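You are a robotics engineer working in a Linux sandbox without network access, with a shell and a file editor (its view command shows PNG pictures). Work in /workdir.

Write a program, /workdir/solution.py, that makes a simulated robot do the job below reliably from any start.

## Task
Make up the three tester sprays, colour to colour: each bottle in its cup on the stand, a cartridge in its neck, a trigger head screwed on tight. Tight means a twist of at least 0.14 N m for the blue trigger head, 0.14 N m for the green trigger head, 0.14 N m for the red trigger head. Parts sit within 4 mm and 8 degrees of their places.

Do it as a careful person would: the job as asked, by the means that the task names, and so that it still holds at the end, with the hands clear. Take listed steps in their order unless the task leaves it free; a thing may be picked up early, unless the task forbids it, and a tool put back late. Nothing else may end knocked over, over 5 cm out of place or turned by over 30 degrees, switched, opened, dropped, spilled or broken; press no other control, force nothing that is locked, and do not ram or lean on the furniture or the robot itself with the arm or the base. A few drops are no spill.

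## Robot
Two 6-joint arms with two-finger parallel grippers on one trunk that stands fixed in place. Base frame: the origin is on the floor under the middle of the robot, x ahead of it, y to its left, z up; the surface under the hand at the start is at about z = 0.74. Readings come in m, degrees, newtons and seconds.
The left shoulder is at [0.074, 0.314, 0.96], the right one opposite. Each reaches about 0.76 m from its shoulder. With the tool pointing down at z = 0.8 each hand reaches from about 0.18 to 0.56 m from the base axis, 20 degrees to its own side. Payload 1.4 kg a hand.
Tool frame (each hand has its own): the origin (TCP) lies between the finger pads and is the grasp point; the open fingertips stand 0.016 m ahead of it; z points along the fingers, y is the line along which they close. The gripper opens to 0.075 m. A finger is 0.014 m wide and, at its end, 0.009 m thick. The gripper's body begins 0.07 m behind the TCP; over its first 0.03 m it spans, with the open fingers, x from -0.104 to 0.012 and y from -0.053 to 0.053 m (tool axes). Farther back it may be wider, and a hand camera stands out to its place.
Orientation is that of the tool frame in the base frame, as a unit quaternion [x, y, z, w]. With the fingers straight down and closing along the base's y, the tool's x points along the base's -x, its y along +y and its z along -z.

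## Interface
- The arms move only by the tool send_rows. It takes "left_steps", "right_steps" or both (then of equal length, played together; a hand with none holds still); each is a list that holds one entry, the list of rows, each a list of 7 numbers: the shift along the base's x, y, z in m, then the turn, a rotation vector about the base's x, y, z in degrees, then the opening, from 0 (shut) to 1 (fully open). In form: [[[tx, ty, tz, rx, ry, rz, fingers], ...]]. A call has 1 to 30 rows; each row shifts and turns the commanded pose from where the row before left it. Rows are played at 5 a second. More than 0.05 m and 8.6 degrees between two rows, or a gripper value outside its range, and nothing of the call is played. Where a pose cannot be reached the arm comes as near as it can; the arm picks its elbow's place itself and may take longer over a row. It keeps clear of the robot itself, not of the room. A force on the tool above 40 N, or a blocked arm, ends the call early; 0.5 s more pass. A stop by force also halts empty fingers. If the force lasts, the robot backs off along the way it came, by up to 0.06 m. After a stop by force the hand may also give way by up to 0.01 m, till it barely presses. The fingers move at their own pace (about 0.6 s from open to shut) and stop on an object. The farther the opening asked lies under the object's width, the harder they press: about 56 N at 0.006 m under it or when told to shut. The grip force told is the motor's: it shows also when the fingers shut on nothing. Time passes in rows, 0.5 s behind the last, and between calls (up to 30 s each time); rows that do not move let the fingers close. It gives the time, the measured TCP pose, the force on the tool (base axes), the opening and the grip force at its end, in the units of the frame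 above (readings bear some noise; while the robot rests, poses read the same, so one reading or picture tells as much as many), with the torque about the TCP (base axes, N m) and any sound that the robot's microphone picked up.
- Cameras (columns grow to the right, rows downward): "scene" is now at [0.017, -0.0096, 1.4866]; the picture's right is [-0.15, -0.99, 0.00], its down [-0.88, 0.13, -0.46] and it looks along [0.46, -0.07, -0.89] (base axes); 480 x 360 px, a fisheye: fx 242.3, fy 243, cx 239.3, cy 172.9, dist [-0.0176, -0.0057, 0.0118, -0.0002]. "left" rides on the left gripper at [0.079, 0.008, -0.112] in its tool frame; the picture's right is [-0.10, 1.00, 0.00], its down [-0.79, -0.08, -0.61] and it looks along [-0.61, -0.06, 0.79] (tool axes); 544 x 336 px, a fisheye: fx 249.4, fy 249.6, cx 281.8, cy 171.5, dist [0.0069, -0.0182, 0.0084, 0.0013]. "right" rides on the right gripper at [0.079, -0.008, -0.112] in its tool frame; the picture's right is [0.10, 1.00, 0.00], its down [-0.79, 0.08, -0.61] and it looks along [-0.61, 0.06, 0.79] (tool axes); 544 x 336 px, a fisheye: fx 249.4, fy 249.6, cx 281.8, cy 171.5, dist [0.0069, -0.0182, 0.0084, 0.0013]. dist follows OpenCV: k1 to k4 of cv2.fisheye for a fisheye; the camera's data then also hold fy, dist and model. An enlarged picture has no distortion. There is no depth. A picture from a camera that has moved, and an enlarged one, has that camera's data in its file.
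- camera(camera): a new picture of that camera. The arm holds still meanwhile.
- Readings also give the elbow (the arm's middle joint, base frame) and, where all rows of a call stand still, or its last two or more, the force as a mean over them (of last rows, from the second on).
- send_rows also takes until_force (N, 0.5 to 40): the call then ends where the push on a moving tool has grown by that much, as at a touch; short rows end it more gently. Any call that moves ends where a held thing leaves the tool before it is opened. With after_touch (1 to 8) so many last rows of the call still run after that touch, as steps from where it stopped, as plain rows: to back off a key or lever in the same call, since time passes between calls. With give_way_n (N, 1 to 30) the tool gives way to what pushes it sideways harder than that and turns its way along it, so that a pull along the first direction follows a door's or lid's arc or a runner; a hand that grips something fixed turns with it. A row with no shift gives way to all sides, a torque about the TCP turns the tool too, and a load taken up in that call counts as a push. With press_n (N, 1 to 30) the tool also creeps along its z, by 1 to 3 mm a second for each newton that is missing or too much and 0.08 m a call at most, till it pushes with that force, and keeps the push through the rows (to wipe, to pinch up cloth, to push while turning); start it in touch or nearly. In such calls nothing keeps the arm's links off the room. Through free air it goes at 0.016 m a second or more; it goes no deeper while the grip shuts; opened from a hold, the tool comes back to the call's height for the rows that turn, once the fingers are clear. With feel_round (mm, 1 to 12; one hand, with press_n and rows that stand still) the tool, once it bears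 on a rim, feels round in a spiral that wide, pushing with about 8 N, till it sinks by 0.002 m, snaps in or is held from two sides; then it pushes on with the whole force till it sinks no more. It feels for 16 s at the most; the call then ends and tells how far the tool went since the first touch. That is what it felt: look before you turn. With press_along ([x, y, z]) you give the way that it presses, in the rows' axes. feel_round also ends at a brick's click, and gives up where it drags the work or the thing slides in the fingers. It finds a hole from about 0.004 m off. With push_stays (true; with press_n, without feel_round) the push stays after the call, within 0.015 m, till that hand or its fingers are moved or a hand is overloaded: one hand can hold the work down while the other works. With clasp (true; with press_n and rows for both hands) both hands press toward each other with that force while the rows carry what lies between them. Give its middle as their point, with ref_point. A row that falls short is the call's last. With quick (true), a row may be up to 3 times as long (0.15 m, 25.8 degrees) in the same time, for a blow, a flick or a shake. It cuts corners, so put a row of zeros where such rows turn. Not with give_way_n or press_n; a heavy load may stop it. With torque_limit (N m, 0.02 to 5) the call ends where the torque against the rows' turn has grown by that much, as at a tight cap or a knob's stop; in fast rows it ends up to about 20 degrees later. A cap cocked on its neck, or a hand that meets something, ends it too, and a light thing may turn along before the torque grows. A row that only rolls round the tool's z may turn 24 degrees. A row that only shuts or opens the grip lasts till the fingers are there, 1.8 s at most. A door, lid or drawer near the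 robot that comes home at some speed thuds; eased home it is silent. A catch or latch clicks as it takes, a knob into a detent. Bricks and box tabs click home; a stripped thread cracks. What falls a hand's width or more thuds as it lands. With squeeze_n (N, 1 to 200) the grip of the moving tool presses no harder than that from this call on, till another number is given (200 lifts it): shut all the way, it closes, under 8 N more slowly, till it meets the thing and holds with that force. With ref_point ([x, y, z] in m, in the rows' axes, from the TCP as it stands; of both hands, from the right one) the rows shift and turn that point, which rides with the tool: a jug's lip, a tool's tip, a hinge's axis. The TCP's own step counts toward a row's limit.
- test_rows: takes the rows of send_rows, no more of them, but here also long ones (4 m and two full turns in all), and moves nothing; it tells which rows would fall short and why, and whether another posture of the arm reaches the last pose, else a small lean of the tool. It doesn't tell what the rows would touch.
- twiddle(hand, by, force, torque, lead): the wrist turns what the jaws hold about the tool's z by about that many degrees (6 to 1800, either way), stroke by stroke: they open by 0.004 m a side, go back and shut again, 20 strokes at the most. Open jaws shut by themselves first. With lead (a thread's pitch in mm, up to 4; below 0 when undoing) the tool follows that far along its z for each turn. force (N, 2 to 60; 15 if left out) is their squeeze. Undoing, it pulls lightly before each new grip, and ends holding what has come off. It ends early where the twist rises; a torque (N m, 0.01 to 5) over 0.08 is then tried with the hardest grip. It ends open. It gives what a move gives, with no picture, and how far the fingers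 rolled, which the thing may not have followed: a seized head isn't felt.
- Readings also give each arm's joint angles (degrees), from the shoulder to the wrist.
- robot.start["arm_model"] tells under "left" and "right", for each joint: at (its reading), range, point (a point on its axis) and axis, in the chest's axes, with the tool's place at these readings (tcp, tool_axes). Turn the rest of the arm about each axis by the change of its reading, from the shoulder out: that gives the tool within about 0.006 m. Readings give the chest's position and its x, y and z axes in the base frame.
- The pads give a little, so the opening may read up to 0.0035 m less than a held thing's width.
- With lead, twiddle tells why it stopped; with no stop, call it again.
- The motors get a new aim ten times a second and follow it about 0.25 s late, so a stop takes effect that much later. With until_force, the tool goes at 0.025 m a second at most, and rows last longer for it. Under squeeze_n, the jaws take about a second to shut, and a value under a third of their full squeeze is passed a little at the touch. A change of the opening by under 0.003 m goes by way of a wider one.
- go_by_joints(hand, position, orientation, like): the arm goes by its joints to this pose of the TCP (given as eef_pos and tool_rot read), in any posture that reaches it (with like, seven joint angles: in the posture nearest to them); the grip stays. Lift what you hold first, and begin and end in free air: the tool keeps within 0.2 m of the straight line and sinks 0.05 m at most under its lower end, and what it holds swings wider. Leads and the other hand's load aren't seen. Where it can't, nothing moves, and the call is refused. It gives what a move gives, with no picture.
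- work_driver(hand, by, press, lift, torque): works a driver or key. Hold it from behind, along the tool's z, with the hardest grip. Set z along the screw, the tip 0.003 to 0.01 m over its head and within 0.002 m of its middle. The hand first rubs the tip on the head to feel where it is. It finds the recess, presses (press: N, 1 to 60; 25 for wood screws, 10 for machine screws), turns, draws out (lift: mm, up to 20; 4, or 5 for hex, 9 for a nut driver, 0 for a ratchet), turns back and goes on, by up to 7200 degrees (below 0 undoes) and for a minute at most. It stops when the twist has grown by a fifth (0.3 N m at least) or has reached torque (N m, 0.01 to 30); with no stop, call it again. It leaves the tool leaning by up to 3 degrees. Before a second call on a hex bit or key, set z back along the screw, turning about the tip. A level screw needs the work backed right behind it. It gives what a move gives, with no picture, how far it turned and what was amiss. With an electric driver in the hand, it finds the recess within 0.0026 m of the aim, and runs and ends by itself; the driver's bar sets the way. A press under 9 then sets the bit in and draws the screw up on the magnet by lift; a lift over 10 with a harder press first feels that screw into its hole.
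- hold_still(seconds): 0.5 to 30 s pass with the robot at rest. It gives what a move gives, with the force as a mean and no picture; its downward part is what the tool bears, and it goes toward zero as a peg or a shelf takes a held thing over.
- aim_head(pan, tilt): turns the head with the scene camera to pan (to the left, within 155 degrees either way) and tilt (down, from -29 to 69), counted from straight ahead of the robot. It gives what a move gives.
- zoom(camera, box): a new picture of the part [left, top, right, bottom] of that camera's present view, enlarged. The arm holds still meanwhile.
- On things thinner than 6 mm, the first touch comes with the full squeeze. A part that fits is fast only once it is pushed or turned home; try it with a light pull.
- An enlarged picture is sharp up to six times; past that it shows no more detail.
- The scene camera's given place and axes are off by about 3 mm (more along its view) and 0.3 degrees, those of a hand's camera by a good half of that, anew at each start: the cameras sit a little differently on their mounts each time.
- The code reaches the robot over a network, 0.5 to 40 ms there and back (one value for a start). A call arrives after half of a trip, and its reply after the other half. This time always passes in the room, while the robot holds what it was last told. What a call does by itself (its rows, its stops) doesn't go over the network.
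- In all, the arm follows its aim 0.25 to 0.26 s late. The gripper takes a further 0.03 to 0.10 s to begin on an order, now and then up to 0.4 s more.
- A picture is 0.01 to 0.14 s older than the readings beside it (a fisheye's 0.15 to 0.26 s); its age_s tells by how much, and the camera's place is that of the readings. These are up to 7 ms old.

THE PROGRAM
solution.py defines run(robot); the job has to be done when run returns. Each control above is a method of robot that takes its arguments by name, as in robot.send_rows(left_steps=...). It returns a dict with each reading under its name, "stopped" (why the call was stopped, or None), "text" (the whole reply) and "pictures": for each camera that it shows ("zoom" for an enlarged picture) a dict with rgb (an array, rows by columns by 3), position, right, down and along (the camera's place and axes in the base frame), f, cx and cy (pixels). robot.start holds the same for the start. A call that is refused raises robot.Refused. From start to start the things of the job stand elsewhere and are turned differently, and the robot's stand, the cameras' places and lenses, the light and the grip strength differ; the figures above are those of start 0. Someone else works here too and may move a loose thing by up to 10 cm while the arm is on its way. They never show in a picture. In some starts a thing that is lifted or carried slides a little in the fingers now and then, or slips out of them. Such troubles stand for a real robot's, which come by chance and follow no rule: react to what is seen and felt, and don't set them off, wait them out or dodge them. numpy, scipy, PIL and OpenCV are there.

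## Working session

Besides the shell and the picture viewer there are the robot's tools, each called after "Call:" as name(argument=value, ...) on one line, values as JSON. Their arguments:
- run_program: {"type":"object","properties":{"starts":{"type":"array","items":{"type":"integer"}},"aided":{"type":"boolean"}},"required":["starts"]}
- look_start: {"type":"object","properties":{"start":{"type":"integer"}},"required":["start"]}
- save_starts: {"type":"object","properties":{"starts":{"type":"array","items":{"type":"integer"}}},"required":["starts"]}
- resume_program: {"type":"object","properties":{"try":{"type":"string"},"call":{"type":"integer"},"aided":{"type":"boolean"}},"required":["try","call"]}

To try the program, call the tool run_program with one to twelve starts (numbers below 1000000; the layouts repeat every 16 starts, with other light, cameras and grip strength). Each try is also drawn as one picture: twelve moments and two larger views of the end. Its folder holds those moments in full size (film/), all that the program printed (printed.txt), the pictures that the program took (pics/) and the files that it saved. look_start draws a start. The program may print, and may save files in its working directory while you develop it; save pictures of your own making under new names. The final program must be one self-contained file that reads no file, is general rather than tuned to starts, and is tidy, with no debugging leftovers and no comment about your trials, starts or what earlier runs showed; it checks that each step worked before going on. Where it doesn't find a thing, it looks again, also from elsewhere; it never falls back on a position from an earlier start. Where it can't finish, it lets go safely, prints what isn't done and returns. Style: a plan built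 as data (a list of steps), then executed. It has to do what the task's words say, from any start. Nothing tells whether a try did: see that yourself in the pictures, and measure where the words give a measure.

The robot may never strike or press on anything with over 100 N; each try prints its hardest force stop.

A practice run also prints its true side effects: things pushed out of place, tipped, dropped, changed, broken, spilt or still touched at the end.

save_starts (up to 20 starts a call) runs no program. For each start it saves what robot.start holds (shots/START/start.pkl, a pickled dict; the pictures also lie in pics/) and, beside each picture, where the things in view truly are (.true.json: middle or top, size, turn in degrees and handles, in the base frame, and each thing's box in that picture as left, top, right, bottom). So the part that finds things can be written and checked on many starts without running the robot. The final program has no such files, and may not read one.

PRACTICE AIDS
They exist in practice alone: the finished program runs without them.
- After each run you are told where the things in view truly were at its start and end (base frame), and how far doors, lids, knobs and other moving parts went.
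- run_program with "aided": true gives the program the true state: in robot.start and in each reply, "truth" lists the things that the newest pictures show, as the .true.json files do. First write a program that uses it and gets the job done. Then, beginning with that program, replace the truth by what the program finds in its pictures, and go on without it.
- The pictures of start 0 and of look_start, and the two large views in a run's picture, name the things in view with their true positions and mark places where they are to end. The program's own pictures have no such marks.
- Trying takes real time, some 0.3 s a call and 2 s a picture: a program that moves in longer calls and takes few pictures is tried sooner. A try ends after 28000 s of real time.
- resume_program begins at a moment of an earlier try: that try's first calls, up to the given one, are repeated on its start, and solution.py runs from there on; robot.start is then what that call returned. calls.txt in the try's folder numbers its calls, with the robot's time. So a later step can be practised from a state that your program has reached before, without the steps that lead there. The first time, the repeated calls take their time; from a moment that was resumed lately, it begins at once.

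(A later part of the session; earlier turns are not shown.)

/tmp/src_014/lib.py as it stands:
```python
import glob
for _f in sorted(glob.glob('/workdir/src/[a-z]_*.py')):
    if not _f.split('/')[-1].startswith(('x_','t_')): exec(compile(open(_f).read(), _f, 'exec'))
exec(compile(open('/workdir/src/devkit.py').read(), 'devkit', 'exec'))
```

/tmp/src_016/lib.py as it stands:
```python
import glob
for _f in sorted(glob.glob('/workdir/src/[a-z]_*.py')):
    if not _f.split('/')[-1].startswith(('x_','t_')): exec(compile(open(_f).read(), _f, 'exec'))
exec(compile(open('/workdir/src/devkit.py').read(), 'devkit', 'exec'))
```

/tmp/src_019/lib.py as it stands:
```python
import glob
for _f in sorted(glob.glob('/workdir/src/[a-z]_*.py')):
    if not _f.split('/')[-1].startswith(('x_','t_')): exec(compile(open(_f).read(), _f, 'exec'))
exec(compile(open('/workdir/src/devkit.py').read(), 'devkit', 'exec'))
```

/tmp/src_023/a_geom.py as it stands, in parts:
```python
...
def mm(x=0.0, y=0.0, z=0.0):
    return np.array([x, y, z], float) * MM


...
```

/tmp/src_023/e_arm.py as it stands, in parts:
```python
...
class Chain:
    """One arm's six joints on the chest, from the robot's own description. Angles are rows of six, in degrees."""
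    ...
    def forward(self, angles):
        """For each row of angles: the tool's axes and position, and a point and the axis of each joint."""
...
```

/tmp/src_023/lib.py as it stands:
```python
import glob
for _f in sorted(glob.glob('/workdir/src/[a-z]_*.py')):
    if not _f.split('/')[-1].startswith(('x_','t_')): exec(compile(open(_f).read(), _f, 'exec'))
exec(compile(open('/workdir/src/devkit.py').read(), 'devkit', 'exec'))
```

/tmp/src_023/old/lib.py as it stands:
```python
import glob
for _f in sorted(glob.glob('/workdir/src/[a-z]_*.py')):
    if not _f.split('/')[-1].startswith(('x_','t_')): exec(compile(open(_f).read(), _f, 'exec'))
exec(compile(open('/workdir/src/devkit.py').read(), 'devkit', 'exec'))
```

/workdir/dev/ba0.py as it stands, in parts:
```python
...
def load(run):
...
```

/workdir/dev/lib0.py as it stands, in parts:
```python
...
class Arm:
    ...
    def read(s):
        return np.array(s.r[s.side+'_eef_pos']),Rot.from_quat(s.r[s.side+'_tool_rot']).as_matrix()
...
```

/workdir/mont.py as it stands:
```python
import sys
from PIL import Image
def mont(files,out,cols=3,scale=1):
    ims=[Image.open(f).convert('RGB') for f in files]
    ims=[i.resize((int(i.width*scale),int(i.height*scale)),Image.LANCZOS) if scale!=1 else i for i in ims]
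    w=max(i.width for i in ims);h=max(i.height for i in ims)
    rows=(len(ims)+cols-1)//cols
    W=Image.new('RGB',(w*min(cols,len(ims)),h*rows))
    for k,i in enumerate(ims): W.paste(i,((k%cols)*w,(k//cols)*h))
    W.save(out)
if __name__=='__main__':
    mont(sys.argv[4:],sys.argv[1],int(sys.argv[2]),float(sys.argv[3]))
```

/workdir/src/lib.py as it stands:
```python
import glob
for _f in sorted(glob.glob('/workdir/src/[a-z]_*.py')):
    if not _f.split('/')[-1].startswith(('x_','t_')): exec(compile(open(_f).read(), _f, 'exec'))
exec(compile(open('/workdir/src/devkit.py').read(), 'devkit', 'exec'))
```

```bash
cd /workdir; python3 mont.py /tmp/m.png 1 1.3 /tmp/rp_tube_023_start2015/look039.jpg /tmp/rp_tube_023_start2015/look047.jpg; grep -H slid /tmp/rp_tube_*/notes.txt | awk '{split($NF,a,"/"); d=a[1]-a[2]; if (d>1.5||d<-1.5) print}' | cut -c14-150
```

```text
023_start2007/notes.txt:    slid [-4.11  0.21 -6.1   1.95 -1.61  2.62] gap 51.8 [-2.4  6.1 86.6] dyaw -3 lean 7.7/0
023_start2015/notes.txt:    slid [-1.05 -0.08  1.44  0.09 -0.17  0.08] gap 34.0 [-3.3 -1.5 -6.1] dyaw -1 lean 3.0/1
```

View /tmp/m.png

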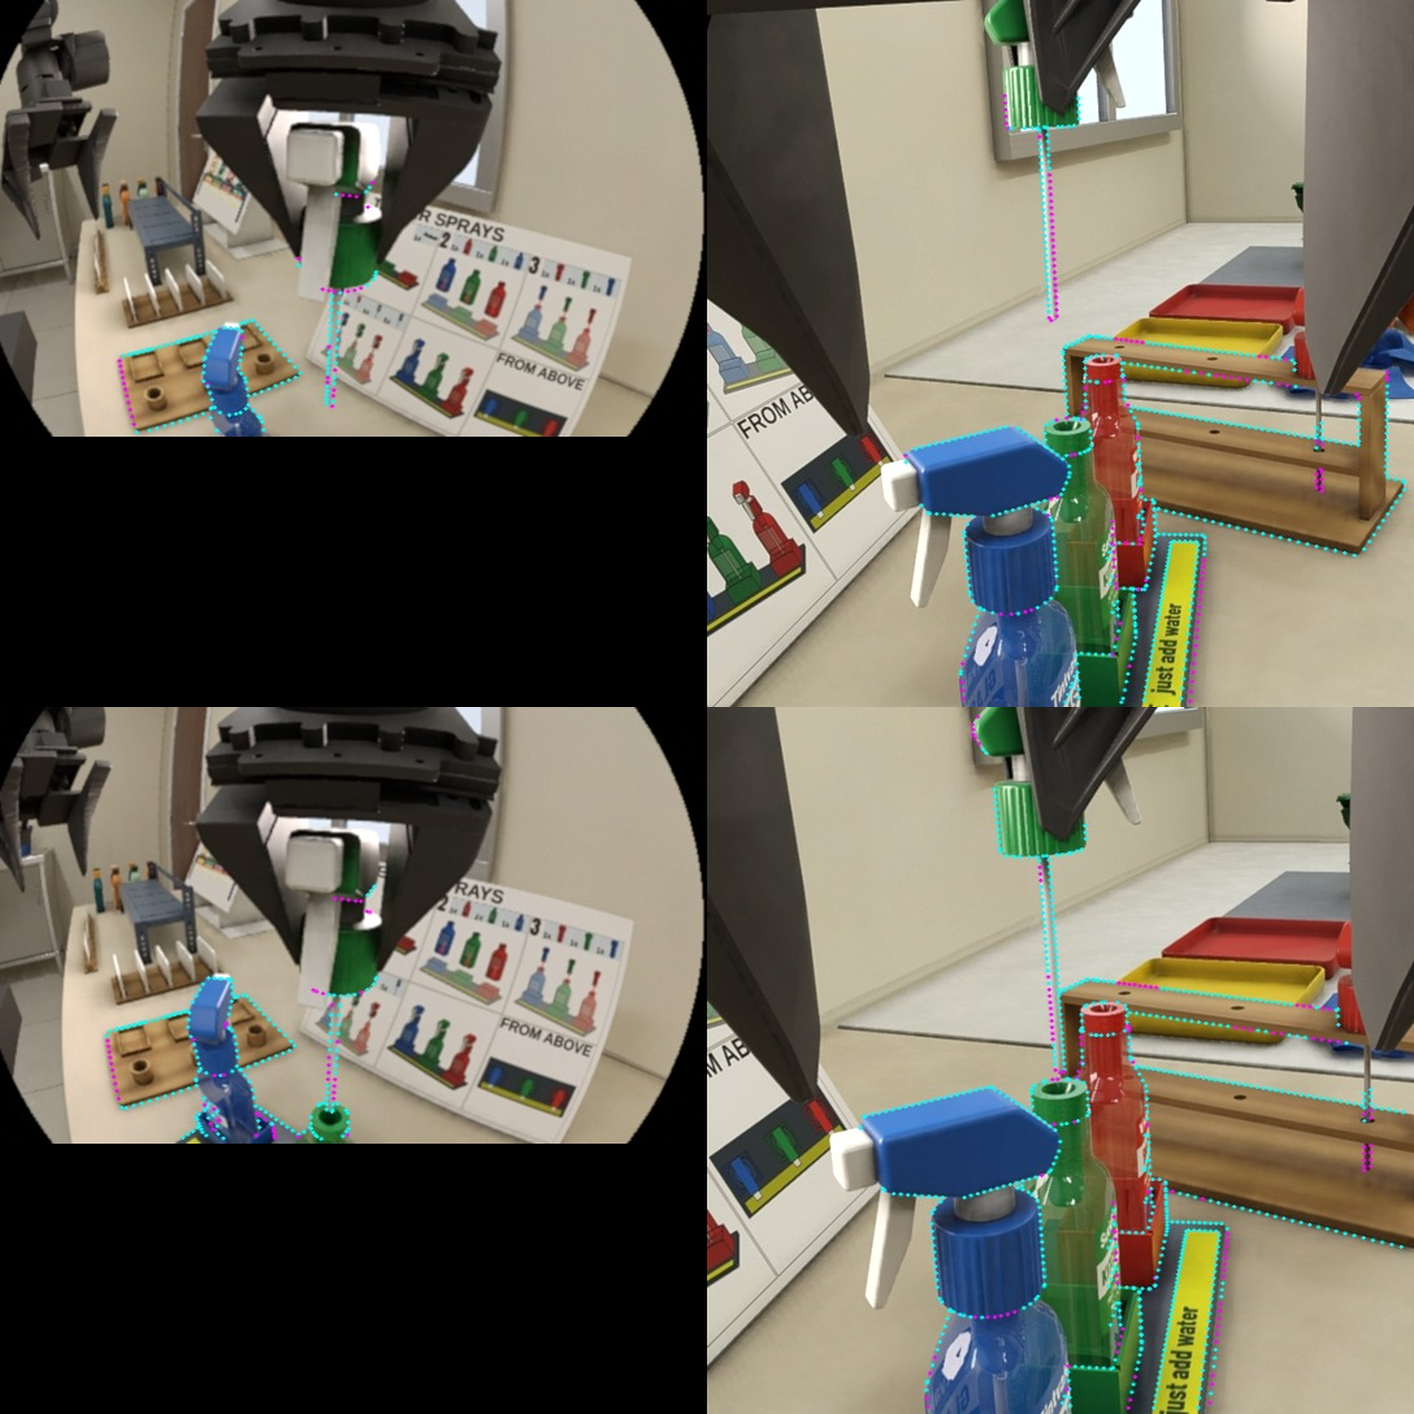

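```bash
cd /workdir/src; cat t_find.py; cat ed.py; cat runmock.sh; cat t_real.py; cat mock.py
```

```text
exec(open('/workdir/src/lib.py').read())
import json
DEV['save']=False
def cases():
    for s in sorted(map(int,os.listdir('../shots'))):
        if not os.path.exists(f'../shots/{s}/start.pkl'): continue
        st=pickle.load(open(f'../shots/{s}/start.pkl','rb'))
        T={t['name']:t for f in glob.glob(f'../shots/{s}/pics/*.true.json') for t in json.load(open(f))['things']}
        yield s,st['pictures']['scene'],T
    for r in sorted(glob.glob('../runs/01[4-9]_*/log.pkl')):
        st,log=pickle.load(open(r,'rb')); rep=[x for n,kw,x in log if n=='camera'][0]; t=rep.get('truth')
        if t: yield r.split('/')[2],rep['pictures']['scene'],{x['name']:x for x in (t['things'] if isinstance(t,dict) else t)}
def truth(T):
    out={k:upright([*T[n]['centre'][:2],COUNTER],T[n]['yaw']) for k,n in TRUE_NAMES.items() if n in T}
    if 'red cartridge' in T: out['board']=upright(np.r_[T['red cartridge']['centre'][:2],COUNTER]+[0,0.05,0],-90)
    return out
if __name__=='__main__':
  t0=time.time(); n=0; M={}
  for s,p,T in cases():
    v=View(p,Body('scene',local=camera_pose(p))); out=[]; n+=1
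    for k,P in truth(T).items():
        G=find_fixture(v,k); ok=[np.linalg.norm(g.p-P.p)<0.02 and abs(wrap(g.yaw-P.yaw))<10 for g in G]
        sc=DEV.pop('scores'); sym=[np.linalg.norm(g.p-P.p)<0.02 and abs(wrap(g.yaw-P.yaw,180))<10 for g in G]; M.setdefault(k,[]).append(sc[0]-[x for x,o in zip(sc+[0],sym+[0]) if not o][0] if sym[0] else -1)
        if not ok[0]: out.append('%s rank %s %s'%(k,ok.index(True) if any(ok) else None,'(%d %d %d)'%(*((G[0].p-P.p)[:2]/MM),wrap(G[0].yaw-P.yaw))))
    if out: print(s,*out)
  for k in M: print(k,np.sort(M[k])[[0,1,2,3,5,10,30]])
  print(n,time.time()-t0)
def sub(f,a,b,n=1):
    s=open(f).read(); assert s.count(a)>=1,(f,a); open(f,'w').write(s.replace(a,b) if n==0 else s.replace(a,b,n))
def between(f,a,b,new):
    s=open(f).read(); i=s.index(a); j=s.index(b,i) if b else len(s); open(f,'w').write(s[:i]+new+s[j:])
#!/bin/bash
# runmock.sh x_file layouts...
export OMP_NUM_THREADS=1 OPENBLAS_NUM_THREADS=1; x=$1; shift; cd /workdir/src
echo "$@" | tr ' ' '\n' | xargs -P2 -I{} sh -c "python3 t_mock.py $x {} > /tmp/m{}.txt 2>&1"
for n in "$@"; do grep -v creep /tmp/m$n.txt | cut -c1-150 | grep -E "${PAT:-===|False|MOCK|TROUBLE|VERD|route|Error|line }" | tail -42; done
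# runs the built solution.py on the mock, as the real runner does
import runpy,sys
exec(open('/workdir/src/lib.py').read()); exec(open('/workdir/src/mock.py').read())
os.makedirs('/tmp/real',exist_ok=True); os.chdir('/tmp/real'); open('notes.txt','w')
m=Mock(int(sys.argv[1])); runpy.run_path('/workdir/solution.py')['run'](m); m.verdict()
import json, glob, copy
class Mock:
    class Refused(Exception): pass
    def __init__(self, n, seed=0, events=None):
        self.start = pickle.load(open('/workdir/shots/%d/start.pkl' % n, 'rb'))
        self.rng = np.random.default_rng(seed + n); self.clock = 0; self.calls = 0; self.pics = 0; self.events = events or (lambda m: None)
        T = {}
        for f in glob.glob('/workdir/shots/%d/**/*.true.json' % n, recursive=True):
            for x in json.load(open(f))['things']: T[x['name']] = x
        self.fix = {k: Body(k, fixture_shape(k)) for k in FIXTURES}
        for k, name in (('stand', 'tester stand'), ('rack', 'sprayer board')): self.fix[k].local = upright([*T[name]['centre'][:2], COUNTER], T[name]['yaw'])
        c = np.mean([T[c + ' tester bottle']['centre'] for c in COLOURS], 0); self.fix['board'].local = upright([c[0], c[1] - 0.038, COUNTER], -90)
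        self.parts = {}
        for kind, (f, slots) in SLOTS.items():
            for i, c in enumerate(COLOURS):
                p = self.parts[kind, c] = Part(kind, c); p.anchor = self.fix[f]
                if kind != 'cup':
                    t = T[{'bottle': '%s tester bottle', 'cartridge': '%s cartridge', 'head': '%s trigger head'}[kind] % c]['centre']
                    i = np.argmin([np.linalg.norm(p.anchor.pose.apply(mm(*s))[:2] - t[:2]) for s in slots])
                p.local = Pose(p=mm(*slots[i]))
        self.arms = {}
        for side in ('left', 'right'):
            a = self.arms[side] = Body(side); a.chain = Chain(self.start['arm_model'][side]); a.q = np.array(self.start[side + '_joint angles'])[a.chain.moving]
            a.cmd = a.chain.pose(a.q); a.qc = a.q.copy(); a.gap = 75.0; a.held = None; a.off = self.rng.normal(size=6) * 1.2; a.torque = 0
            a.mount = (Pose(p=[0, 0, 0.96]) @ a.chain.tool).inv() @ camera_pose(self.start['pictures'][side]); self.place(a)
        self.head = camera_pose(self.start['pictures']['scene']); self.warned = set(); self.rays = {}; self.pan = self.start['head pan, tilt']
    def place(self, a):
        a.link = np.clip(getattr(a, 'link', a.q), a.q - 1.3 * BACKLASH, a.q + 1.3 * BACKLASH)
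        a.local = Pose(p=[0, 0, 0.96]) @ a.chain.pose(a.link + a.off); a.solids = hand_shape(a.gap)
    def reply(self, stopped=None):
        r = {'stopped': stopped, 'clock': round(self.clock, 1), 'pictures': {}, 'text': ''}
        for s, a in self.arms.items():
            q = np.zeros(7); q[a.chain.moving] = a.q
            r.update({s + '_eef_pos': list(a.chain.pose(a.q).p + [0, 0, 0.96]), s + '_joint angles': list(q.round(1)), s + '_finger_gap': a.gap * MM, s + '_force': [0, 0, 0], s + '_ft_torque': [0, 0, 0.12 + a.torque], s + '_grasp_force': 50.0 * (a.gap < 40)})
        return r
    def warn(self, *a):
        if a[:2] not in self.warned: self.warned.add(a[:2]); print('   MOCK', *a, 'at %.0f' % self.clock)
    def holder(self, p): return self.parts[KINDS[p.kind].holder, p.colour]
    def grip(self, a, want):
        if a.held and want > a.gap + 1:
            p, a.held = a.held, None
            if p.anchor is a: self.settle(p)
        if a.held: return
        if want < 20:
            for p in self.parts.values():
                if p.kind == 'cup' or p.anchor in self.arms.values(): continue
                pad = np.array([a.pose.apply(mm(x, 0, z)) for x in (-6, 0, 6) for z in (0, 7, 14)])
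                loc = p.pose.inv().apply(pad)
                inside = [s for s in p.solids if s.traced and s.distance(loc).min() < 1 * MM]
                if inside and not (p.kind != 'head' and any(q.anchor is p and q.kind == 'head' for q in self.parts.values())):
                    y = p.pose.R.T @ a.pose.R[:, 1]; want = max(np.ptp(s.corners @ y) for s in inside) / MM - 1.2
                    a.held = p
                    if p.kind == 'head' and p.anchor.name.endswith('bottle'):
                        if want < 33 or abs(a.pose.p[2] - p.pose.p[2]) > 0.04:
                            skew = wrap(p.pose.yaw - a.pose.heading, 180); want = 23; p.screwed += skew; p.local = p.local.turned(-skew, p.local.p)
                    else:
                        loc = a.pose.inv() @ p.pose; off = loc.apply(mm(z=(p.pose.inv().apply(a.pose.p))[2] / MM))[1]
                        if abs(off) > 3 * MM: self.warn('off-centre grip', p.name, off / MM)
                        p.local = Pose(rot([0, self.rng.normal() * 1.5 * DEG, 0]), [0, -off, 0]) @ loc; p.anchor = a
                    break
        a.gap = max(want, 0)
    def settle(self, p):
        h = self.holder(p); loc = h.pose.inv() @ p.pose; k = KINDS[p.kind]
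        if np.linalg.norm(loc.p[:2]) < 5 * MM and loc.p[2] / MM < k.seat + k.depth:
            p.anchor, p.local = h, upright(mm(z=k.seat), loc.yaw if p.kind != 'bottle' else np.clip(wrap(loc.yaw, 180), -5, 5)); return
        self.drop(p)
    def drop(self, p, where=None):
        P = p.pose; k = KINDS[p.kind]
        if where is None and P.lean < 6 and p.kind != 'head' and P.p[2] < COUNTER + 0.012:
            p.anchor, p.local = None, upright([*P.p[:2], COUNTER], P.yaw); print('   MOCK stood', p.name); return
        R = rot_z(self.rng.uniform(0, 360)) @ rot([90 * DEG, 0, 0]); r = {'bottle': 19.2, 'cartridge': 12.3, 'head': 18}[p.kind]
        xy = where if where is not None else P.p[:2]
        p.anchor, p.local = None, Pose(R, [*xy, COUNTER + r * MM]); print('   MOCK dropped', p.name, p.local.p, 'axis', bearing(R[:, 2]))
    def send_rows(self, left_steps=None, right_steps=None, torque_limit=None, squeeze_n=None):
        self.calls += 1; self.clock += 0.6; stopped = None
        side, rows = ('left', left_steps[0]) if left_steps else ('right', right_steps[0]); a = self.arms[side]
        assert 1 <= len(rows) <= 30
        for row in rows:
            assert np.linalg.norm(row[:3]) <= 0.05 and np.linalg.norm(row[3:6]) <= 8.6, row
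        for row in rows:
            self.clock += 0.2; a.cmd = a.cmd.moved(np.array(row[:6]) * np.repeat([1, DEG], 3))
            q, ok = a.chain.inverse([a.cmd], a.qc); a.qc = q[0]
            if not ok[0] or (a.qc < a.chain.limits[0] - .01).any() or (a.qc > a.chain.limits[1] + .01).any(): self.warn('unreachable', side, a.cmd.p)
            h0 = a.pose.heading; a.q = np.clip(a.q, a.qc - (JOINT_LAG[1] - BACKLASH) * 1.05, a.qc - (JOINT_LAG[0] + BACKLASH) * 0.95); self.place(a)
            if abs(row[6] * 75 - a.gap) > 3 and not (a.held and row[6] * 75 < a.gap): self.clock += 0.4 * (not any(row[:6])); self.grip(a, row[6] * 75); self.place(a)
            p = a.held; a.torque = 0
            if p and p.anchor is a:
                h = self.holder(p); loc = h.pose.inv() @ p.pose; k = KINDS[p.kind]; tip = loc.apply(mm(z=k.tip)); z = loc.p[2] / MM - k.seat
                if k.depth - 8 < z < k.depth and 2.2 * k.slack * MM < np.linalg.norm(tip[:2]) < 0.03: self.warn('misses holder', p.name, tip[:2] / MM)
                if p.kind == 'head' and z < 1 and np.linalg.norm(tip[:2]) < 0.01: self.settle(p)
            elif p:
                d = h0 - a.pose.heading; d = min(d, 540 - p.screwed + 0.0); over = h0 - a.pose.heading - d; a.over = max(getattr(a, 'over', 0) + over, 0) if p.screwed + d >= 540 else 0
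                p.screwed += d; p.local = upright(mm(z=THREAD_TOP - p.screwed / 120), p.local.yaw - d); a.torque = np.clip((p.screwed - 511) / 29, 0, 1) * 0.2 + 0.14 * a.over
                if a.torque > 1.2: self.warn('hard stop', p.name, a.torque)
                if torque_limit and a.torque > torque_limit: stopped = 'stopped: torque'; break
            balls = hand_balls(a.gap); c = a.pose.apply(balls[:, :3])
            if c[:, 2].min() < COUNTER + 0.004: self.warn('hand on counter', side)
            for b in [*self.fix.values(), *self.parts.values(), self.arms['left' if side == 'right' else 'right']]:
                if b is p or np.linalg.norm(b.pose.p - a.pose.p) > 0.45: continue
                pts, rad = c, balls[:, 3]
                d = min((s.distance(b.pose.inv().apply(pts)) - rad).min() for s in b.solids)
                if d < -3 * MM and a.gap > 45 or d < -9 * MM: self.warn('hand touches', b.name, side, round(d / MM))
                if p and p.anchor is a and b is not self.holder(p) and b.anchor is not self.holder(p) and b is not self.holder(p).anchor and b.name != SLOTS[p.kind][0]:
                    pts = p.pose.apply(np.concatenate([s.corners[::3] for s in p.solids])); d = min(s.distance(b.pose.inv().apply(pts)).min() for s in b.solids)
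                    if d < -2 * MM: self.warn(p.name + ' touches', b.name, round(d / MM))
            stopped = self.events(self)
            if stopped: break
        for a in self.arms.values() if stopped else (): a.cmd = a.chain.pose(a.q); a.qc = a.q.copy()
        return self.reply(stopped)
    def go_by_joints(self, hand, position, orientation):
        a = self.arms[hand]; a.cmd = Pose(Rotation.from_quat(orientation).as_matrix(), np.subtract(position, [0, 0, 0.96])); a.qc = a.chain.inverse([a.cmd], a.q)[0][0]; print('   MOCK rebase')
        return self.reply()
    def hold_still(self, seconds): self.clock += seconds; return self.reply()
    def aim_head(self, pan, tilt):
        self.clock += 1.1; pivot = self.head.p
        self.head = Pose(rot_z(pan) @ rot([0, (tilt - self.pan[1]) * DEG, 0]) @ rot_z(-self.pan[0]) @ self.head.R, pivot); self.pan = pan, tilt
        return self.reply()
    def eye(self, cam):
        if cam == 'scene': return self.head, self.head
        a = self.arms[cam]; return a.pose @ a.mount, Pose(p=[0, 0, 0.96]) @ a.chain.pose(a.q) @ a.mount
    def unproject(self, P, uv):
        xy = (uv - [P['cx'] + PIXEL_CENTRE, P['cy'] + PIXEL_CENTRE]) / [P['f'], P.get('fy', P['f'])]; r = np.linalg.norm(xy, axis=-1) + 1e-9
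        if 'dist' in P:
            th = r.copy(); k = P['dist']
            for _ in range(6): t2 = np.minimum(th, 1.4) ** 2; th = r / (1 + t2 * (k[0] + t2 * (k[1] + t2 * (k[2] + t2 * k[3]))))
        else: th = np.arctan(r)
        return np.concatenate([xy / r[..., None] * np.sin(th)[..., None], np.cos(th)[..., None]], -1)
    def render(self, P, w, h, true, told):
        self.pics += 1
        rays = self.unproject(P, np.stack(np.meshgrid(np.arange(w), np.arange(h)), -1).reshape(-1, 2).astype(float)) @ true.R.T
        depth = np.full(len(rays), np.inf); img = np.tile(np.float32(RGB['counter']), (len(rays), 1))
        for clear in (False, True):
            for b in [*self.fix.values(), *self.parts.values(), *self.arms.values()]:
                ss = [s for s in b.solids if s.clear == clear]
                if not ss: continue
                pose = b.pose; e = pose.inv().apply(true.p); cs = np.concatenate([s.corners for s in ss]); c = cs.mean(0); rad = np.linalg.norm(cs - c, axis=1).max(); to = pose.apply(c) - true.p
                near = np.nonzero((to @ to - np.maximum(rays @ to, 0) ** 2 < rad ** 2))[0]; lr = rays[near] @ pose.R
                for s in ss:
                    d = s.depth(e, lr); m = d < depth[near]; i = near[m]; depth[i] = d[m]
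                    img[i] = np.float32(RGB[s.colour]) if not clear else 0.85 * np.float32(RGB[s.colour]) + 0.15 * img[i]
        img = cv2.GaussianBlur(img.reshape(h, w, 3), (0, 0), 0.7) + self.rng.normal(size=(h, w, 3)) * 2
        return dict(P, rgb=np.clip(img, 0, 255).astype(np.uint8), position=told.p, right=told.R[:, 0], down=told.R[:, 1], along=told.R[:, 2])
    def camera(self, camera):
        P = self.start['pictures'][camera]; h, w = P['rgb'].shape[:2]
        return {'pictures': {camera: self.render(P, w, h, *self.eye(camera))}, 'text': ''}
    def zoom(self, camera, box):
        P = self.start['pictures'][camera]; l, t, r, b = box; true, told = self.eye(camera)
        h, w = P['rgb'].shape[:2]; assert 0 <= l < r <= w and 0 <= t < b <= h, box
        z = self.unproject(P, np.array([[l, (t + b) / 2], [r, (t + b) / 2], [(l + r) / 2, t], [(l + r) / 2, b]], float)); z = z[:, :2] / z[:, 2:]
        f = 400 / np.ptp(z, axis=0).max(); c = 200 - f * (z.min(0) + z.max(0)) / 2
        return {'pictures': {'zoom': self.render({'f': f, 'cx': c[0], 'cy': c[1]}, 400, 400, true, told)}, 'text': ''}
    def verdict(self):
        bad = [p.name for p in self.parts.values() if p.kind != 'cup' and (p.anchor is not self.holder(p) or p.kind == 'head' and p.screwed < 535)]
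        print('VERDICT', bad or 'ok', 'clock %.0f calls %d pics %d' % (self.clock, self.calls, self.pics))
```

```bash
cd /workdir/src; cat > t_arms.py <<'EOF'
exec(open('/workdir/src/lib.py').read())
def skeleton(ch,q):
    R,p,pts,ax=ch.forward(q); R,p,pts=R[0],p[0],pts[0]
    nodes=[pts[2],pts[3],pts[4],pts[5],p+R@mm(-45,0,-100),p]
    return np.concatenate([np.linspace(a,b,6) for a,b in zip(nodes,nodes[1:])]+[[p+R@mm(80,0,-115)]])
for run in sorted(glob.glob('../runs/%s_*/log.pkl'%sys.argv[1])):
    st,log=pickle.load(open(run,'rb')); ch={s:Chain(st['arm_model'][s]) for s in ('left','right')}; D=[]
    for i,(n,kw,r) in enumerate(log):
        if n!='send_rows': continue
        S=[skeleton(ch[s],np.array(r[s+'_joint angles'])[ch[s].moving]) for s in ch]
        d=np.linalg.norm(S[0][:,None]-S[1][None],axis=-1); a,b=np.unravel_index(d.argmin(),d.shape)
        D.append((round(d.min()*1000),i,int(a),int(b),'MEET' if 'other arm' in r['text'] else ''))
    print(run[8:21],sorted(D)[:3],[x for x in D if x[-1]])
EOF
python3 t_arms.py 023
```

```text
023_start2004 [(134, 256, 29, 11, ''), (135, 257, 29, 11, ''), (160, 258, 29, 30, '')] []
023_start2005 [(61, 401, 27, 29, ''), (66, 390, 27, 29, ''), (86, 400, 25, 29, '')] []
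023_start2006 [(147, 423, 11, 29, ''), (147, 424, 11, 29, ''), (150, 239, 29, 11, '')] []
023_start2007 [(148, 212, 29, 11, ''), (149, 213, 29, 11, ''), (153, 214, 29, 30, '')] []
023_start2008 [(55, 346, 28, 29, ''), (70, 336, 27, 29, ''), (89, 345, 26, 29, '')] []
023_start2009 [(95, 235, 28, 11, ''), (95, 236, 28, 11, 'MEET'), (96, 234, 28, 11, 'MEET')] [(96, 234, 28, 11, 'MEET'), (95, 236, 28, 11, 'MEET'), (96, 239, 28, 11, 'MEET')]
023_start2010 [(133, 287, 28, 11, ''), (133, 288, 27, 11, ''), (134, 272, 28, 11, '')] []
023_start2011 [(114, 213, 29, 11, ''), (115, 214, 29, 11, ''), (147, 215, 29, 30, '')] []
023_start2012 [(157, 232, 29, 11, ''), (158, 233, 29, 11, ''), (169, 234, 29, 30, '')] []
023_start2013 [(199, 220, 29, 29, ''), (201, 225, 29, 29, ''), (201, 226, 29, 29, '')] []
023_start2014 [(160, 239, 29, 11, ''), (160, 240, 29, 11, ''), (168, 241, 29, 30, '')] []
023_start2015 [(125, 248, 29, 11, ''), (127, 247, 29, 11, ''), (142, 249, 29, 30, '')] []
```

```bash
cd /workdir/src; python3 - <<'EOF'
import pickle
for run,a,b in (('023_start2008',330,350),('023_start2005',386,393)):
    st,log=pickle.load(open(f'../runs/{run}/log.pkl','rb'))
    for i in range(a,b):
        n,kw,r=log[i]
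        if n=='send_rows': print(i,[k[0] for k in kw][0],len(list(kw.values())[0][0]),r['left_eef_pos'],r['right_eef_pos'],r['left_finger_gap'],r['right_finger_gap'])
        else: print(i,n,kw)
EOF
grep -n STEP ../runs/023_start2008/notes.txt | tail -4
```

```text
330 l 30 [0.4449, 0.0193, 0.9456] [0.3054, -0.29, 1.0345] 0.0227 0.075
331 l 1 [0.445, 0.0195, 0.9455] [0.3054, -0.29, 1.0345] 0.0498 0.075
332 l 5 [0.4462, 0.0185, 0.9824] [0.3054, -0.29, 1.0345] 0.0498 0.075
333 camera {'camera': 'left'}
334 zoom {'camera': 'right', 'box': [229, 82, 322, 175]}
335 r 5 [0.4458, 0.0182, 0.9827] [0.3041, -0.2882, 1.0329] 0.0498 0.075
336 l 17 [0.3463, -0.2571, 0.9721] [0.3042, -0.2883, 1.0326] 0.0526 0.075
337 camera {'camera': 'left'}
338 l 9 [0.345, -0.2599, 0.9026] [0.3041, -0.2881, 1.0324] 0.0526 0.075
339 camera {'camera': 'left'}
340 l 4 [0.3466, -0.2593, 0.8973] [0.3042, -0.2882, 1.0323] 0.0526 0.075
341 l 9 [0.3452, -0.2597, 0.8945] [0.3041, -0.2881, 1.0322] 0.0526 0.075
342 l 1 [0.345, -0.2597, 0.8944] [0.304, -0.2881, 1.0321] 0.0333 0.075
343 l 4 [0.346, -0.2581, 0.8976] [0.304, -0.288, 1.032] 0.0333 0.075
344 l 3 [0.3463, -0.2572, 0.9169] [0.3039, -0.288, 1.032] 0.0333 0.075
345 l 3 [0.3485, -0.2582, 0.935] [0.3039, -0.288, 1.0319] 0.0333 0.075
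346 l 10 [0.3426, -0.2564, 1.0038] [0.3038, -0.2879, 1.0318] 0.0333 0.075
347 l 10 [0.4646, -0.0924, 1.0921] [0.3034, -0.2877, 1.0316] 0.0333 0.075
348 camera {'camera': 'left'}
349 zoom {'camera': 'right', 'box': [177, 52, 373, 248]}
386 r 7 [0.2986, 0.2914, 1.0314] [0.2989, -0.3321, 1.0311] 0.0749 0.0503
387 camera {'camera': 'right'}
388 r 13 [0.2988, 0.2918, 1.0319] [0.3017, -0.295, 1.0317] 0.0749 0.0503
389 camera {'camera': 'right'}
390 l 21 [0.339, -0.266, 0.9644] [0.3017, -0.2944, 1.0327] 0.0517 0.0503
391 camera {'camera': 'left'}
392 l 9 [0.343, -0.2655, 0.896] [0.3019, -0.2944, 1.033] 0.0517 0.0503
365:    STEP 8 transfer green head clock 507.1 call 273
402:    STEP 9 tighten green head clock 557.1 call 302
438:    STEP 10 transfer red head clock 652.1 call 335
486:    STEP 11 tighten red head clock 716.5 call 369
```

```bash
cd /workdir; ls start0/pics; python3 mont.py /tmp/m.png 1 2.0 start0/pics/000_scene.png
```

```text
000_left.json
000_left.png
000_right.json
000_right.png
000_scene.json
000_scene.png
```

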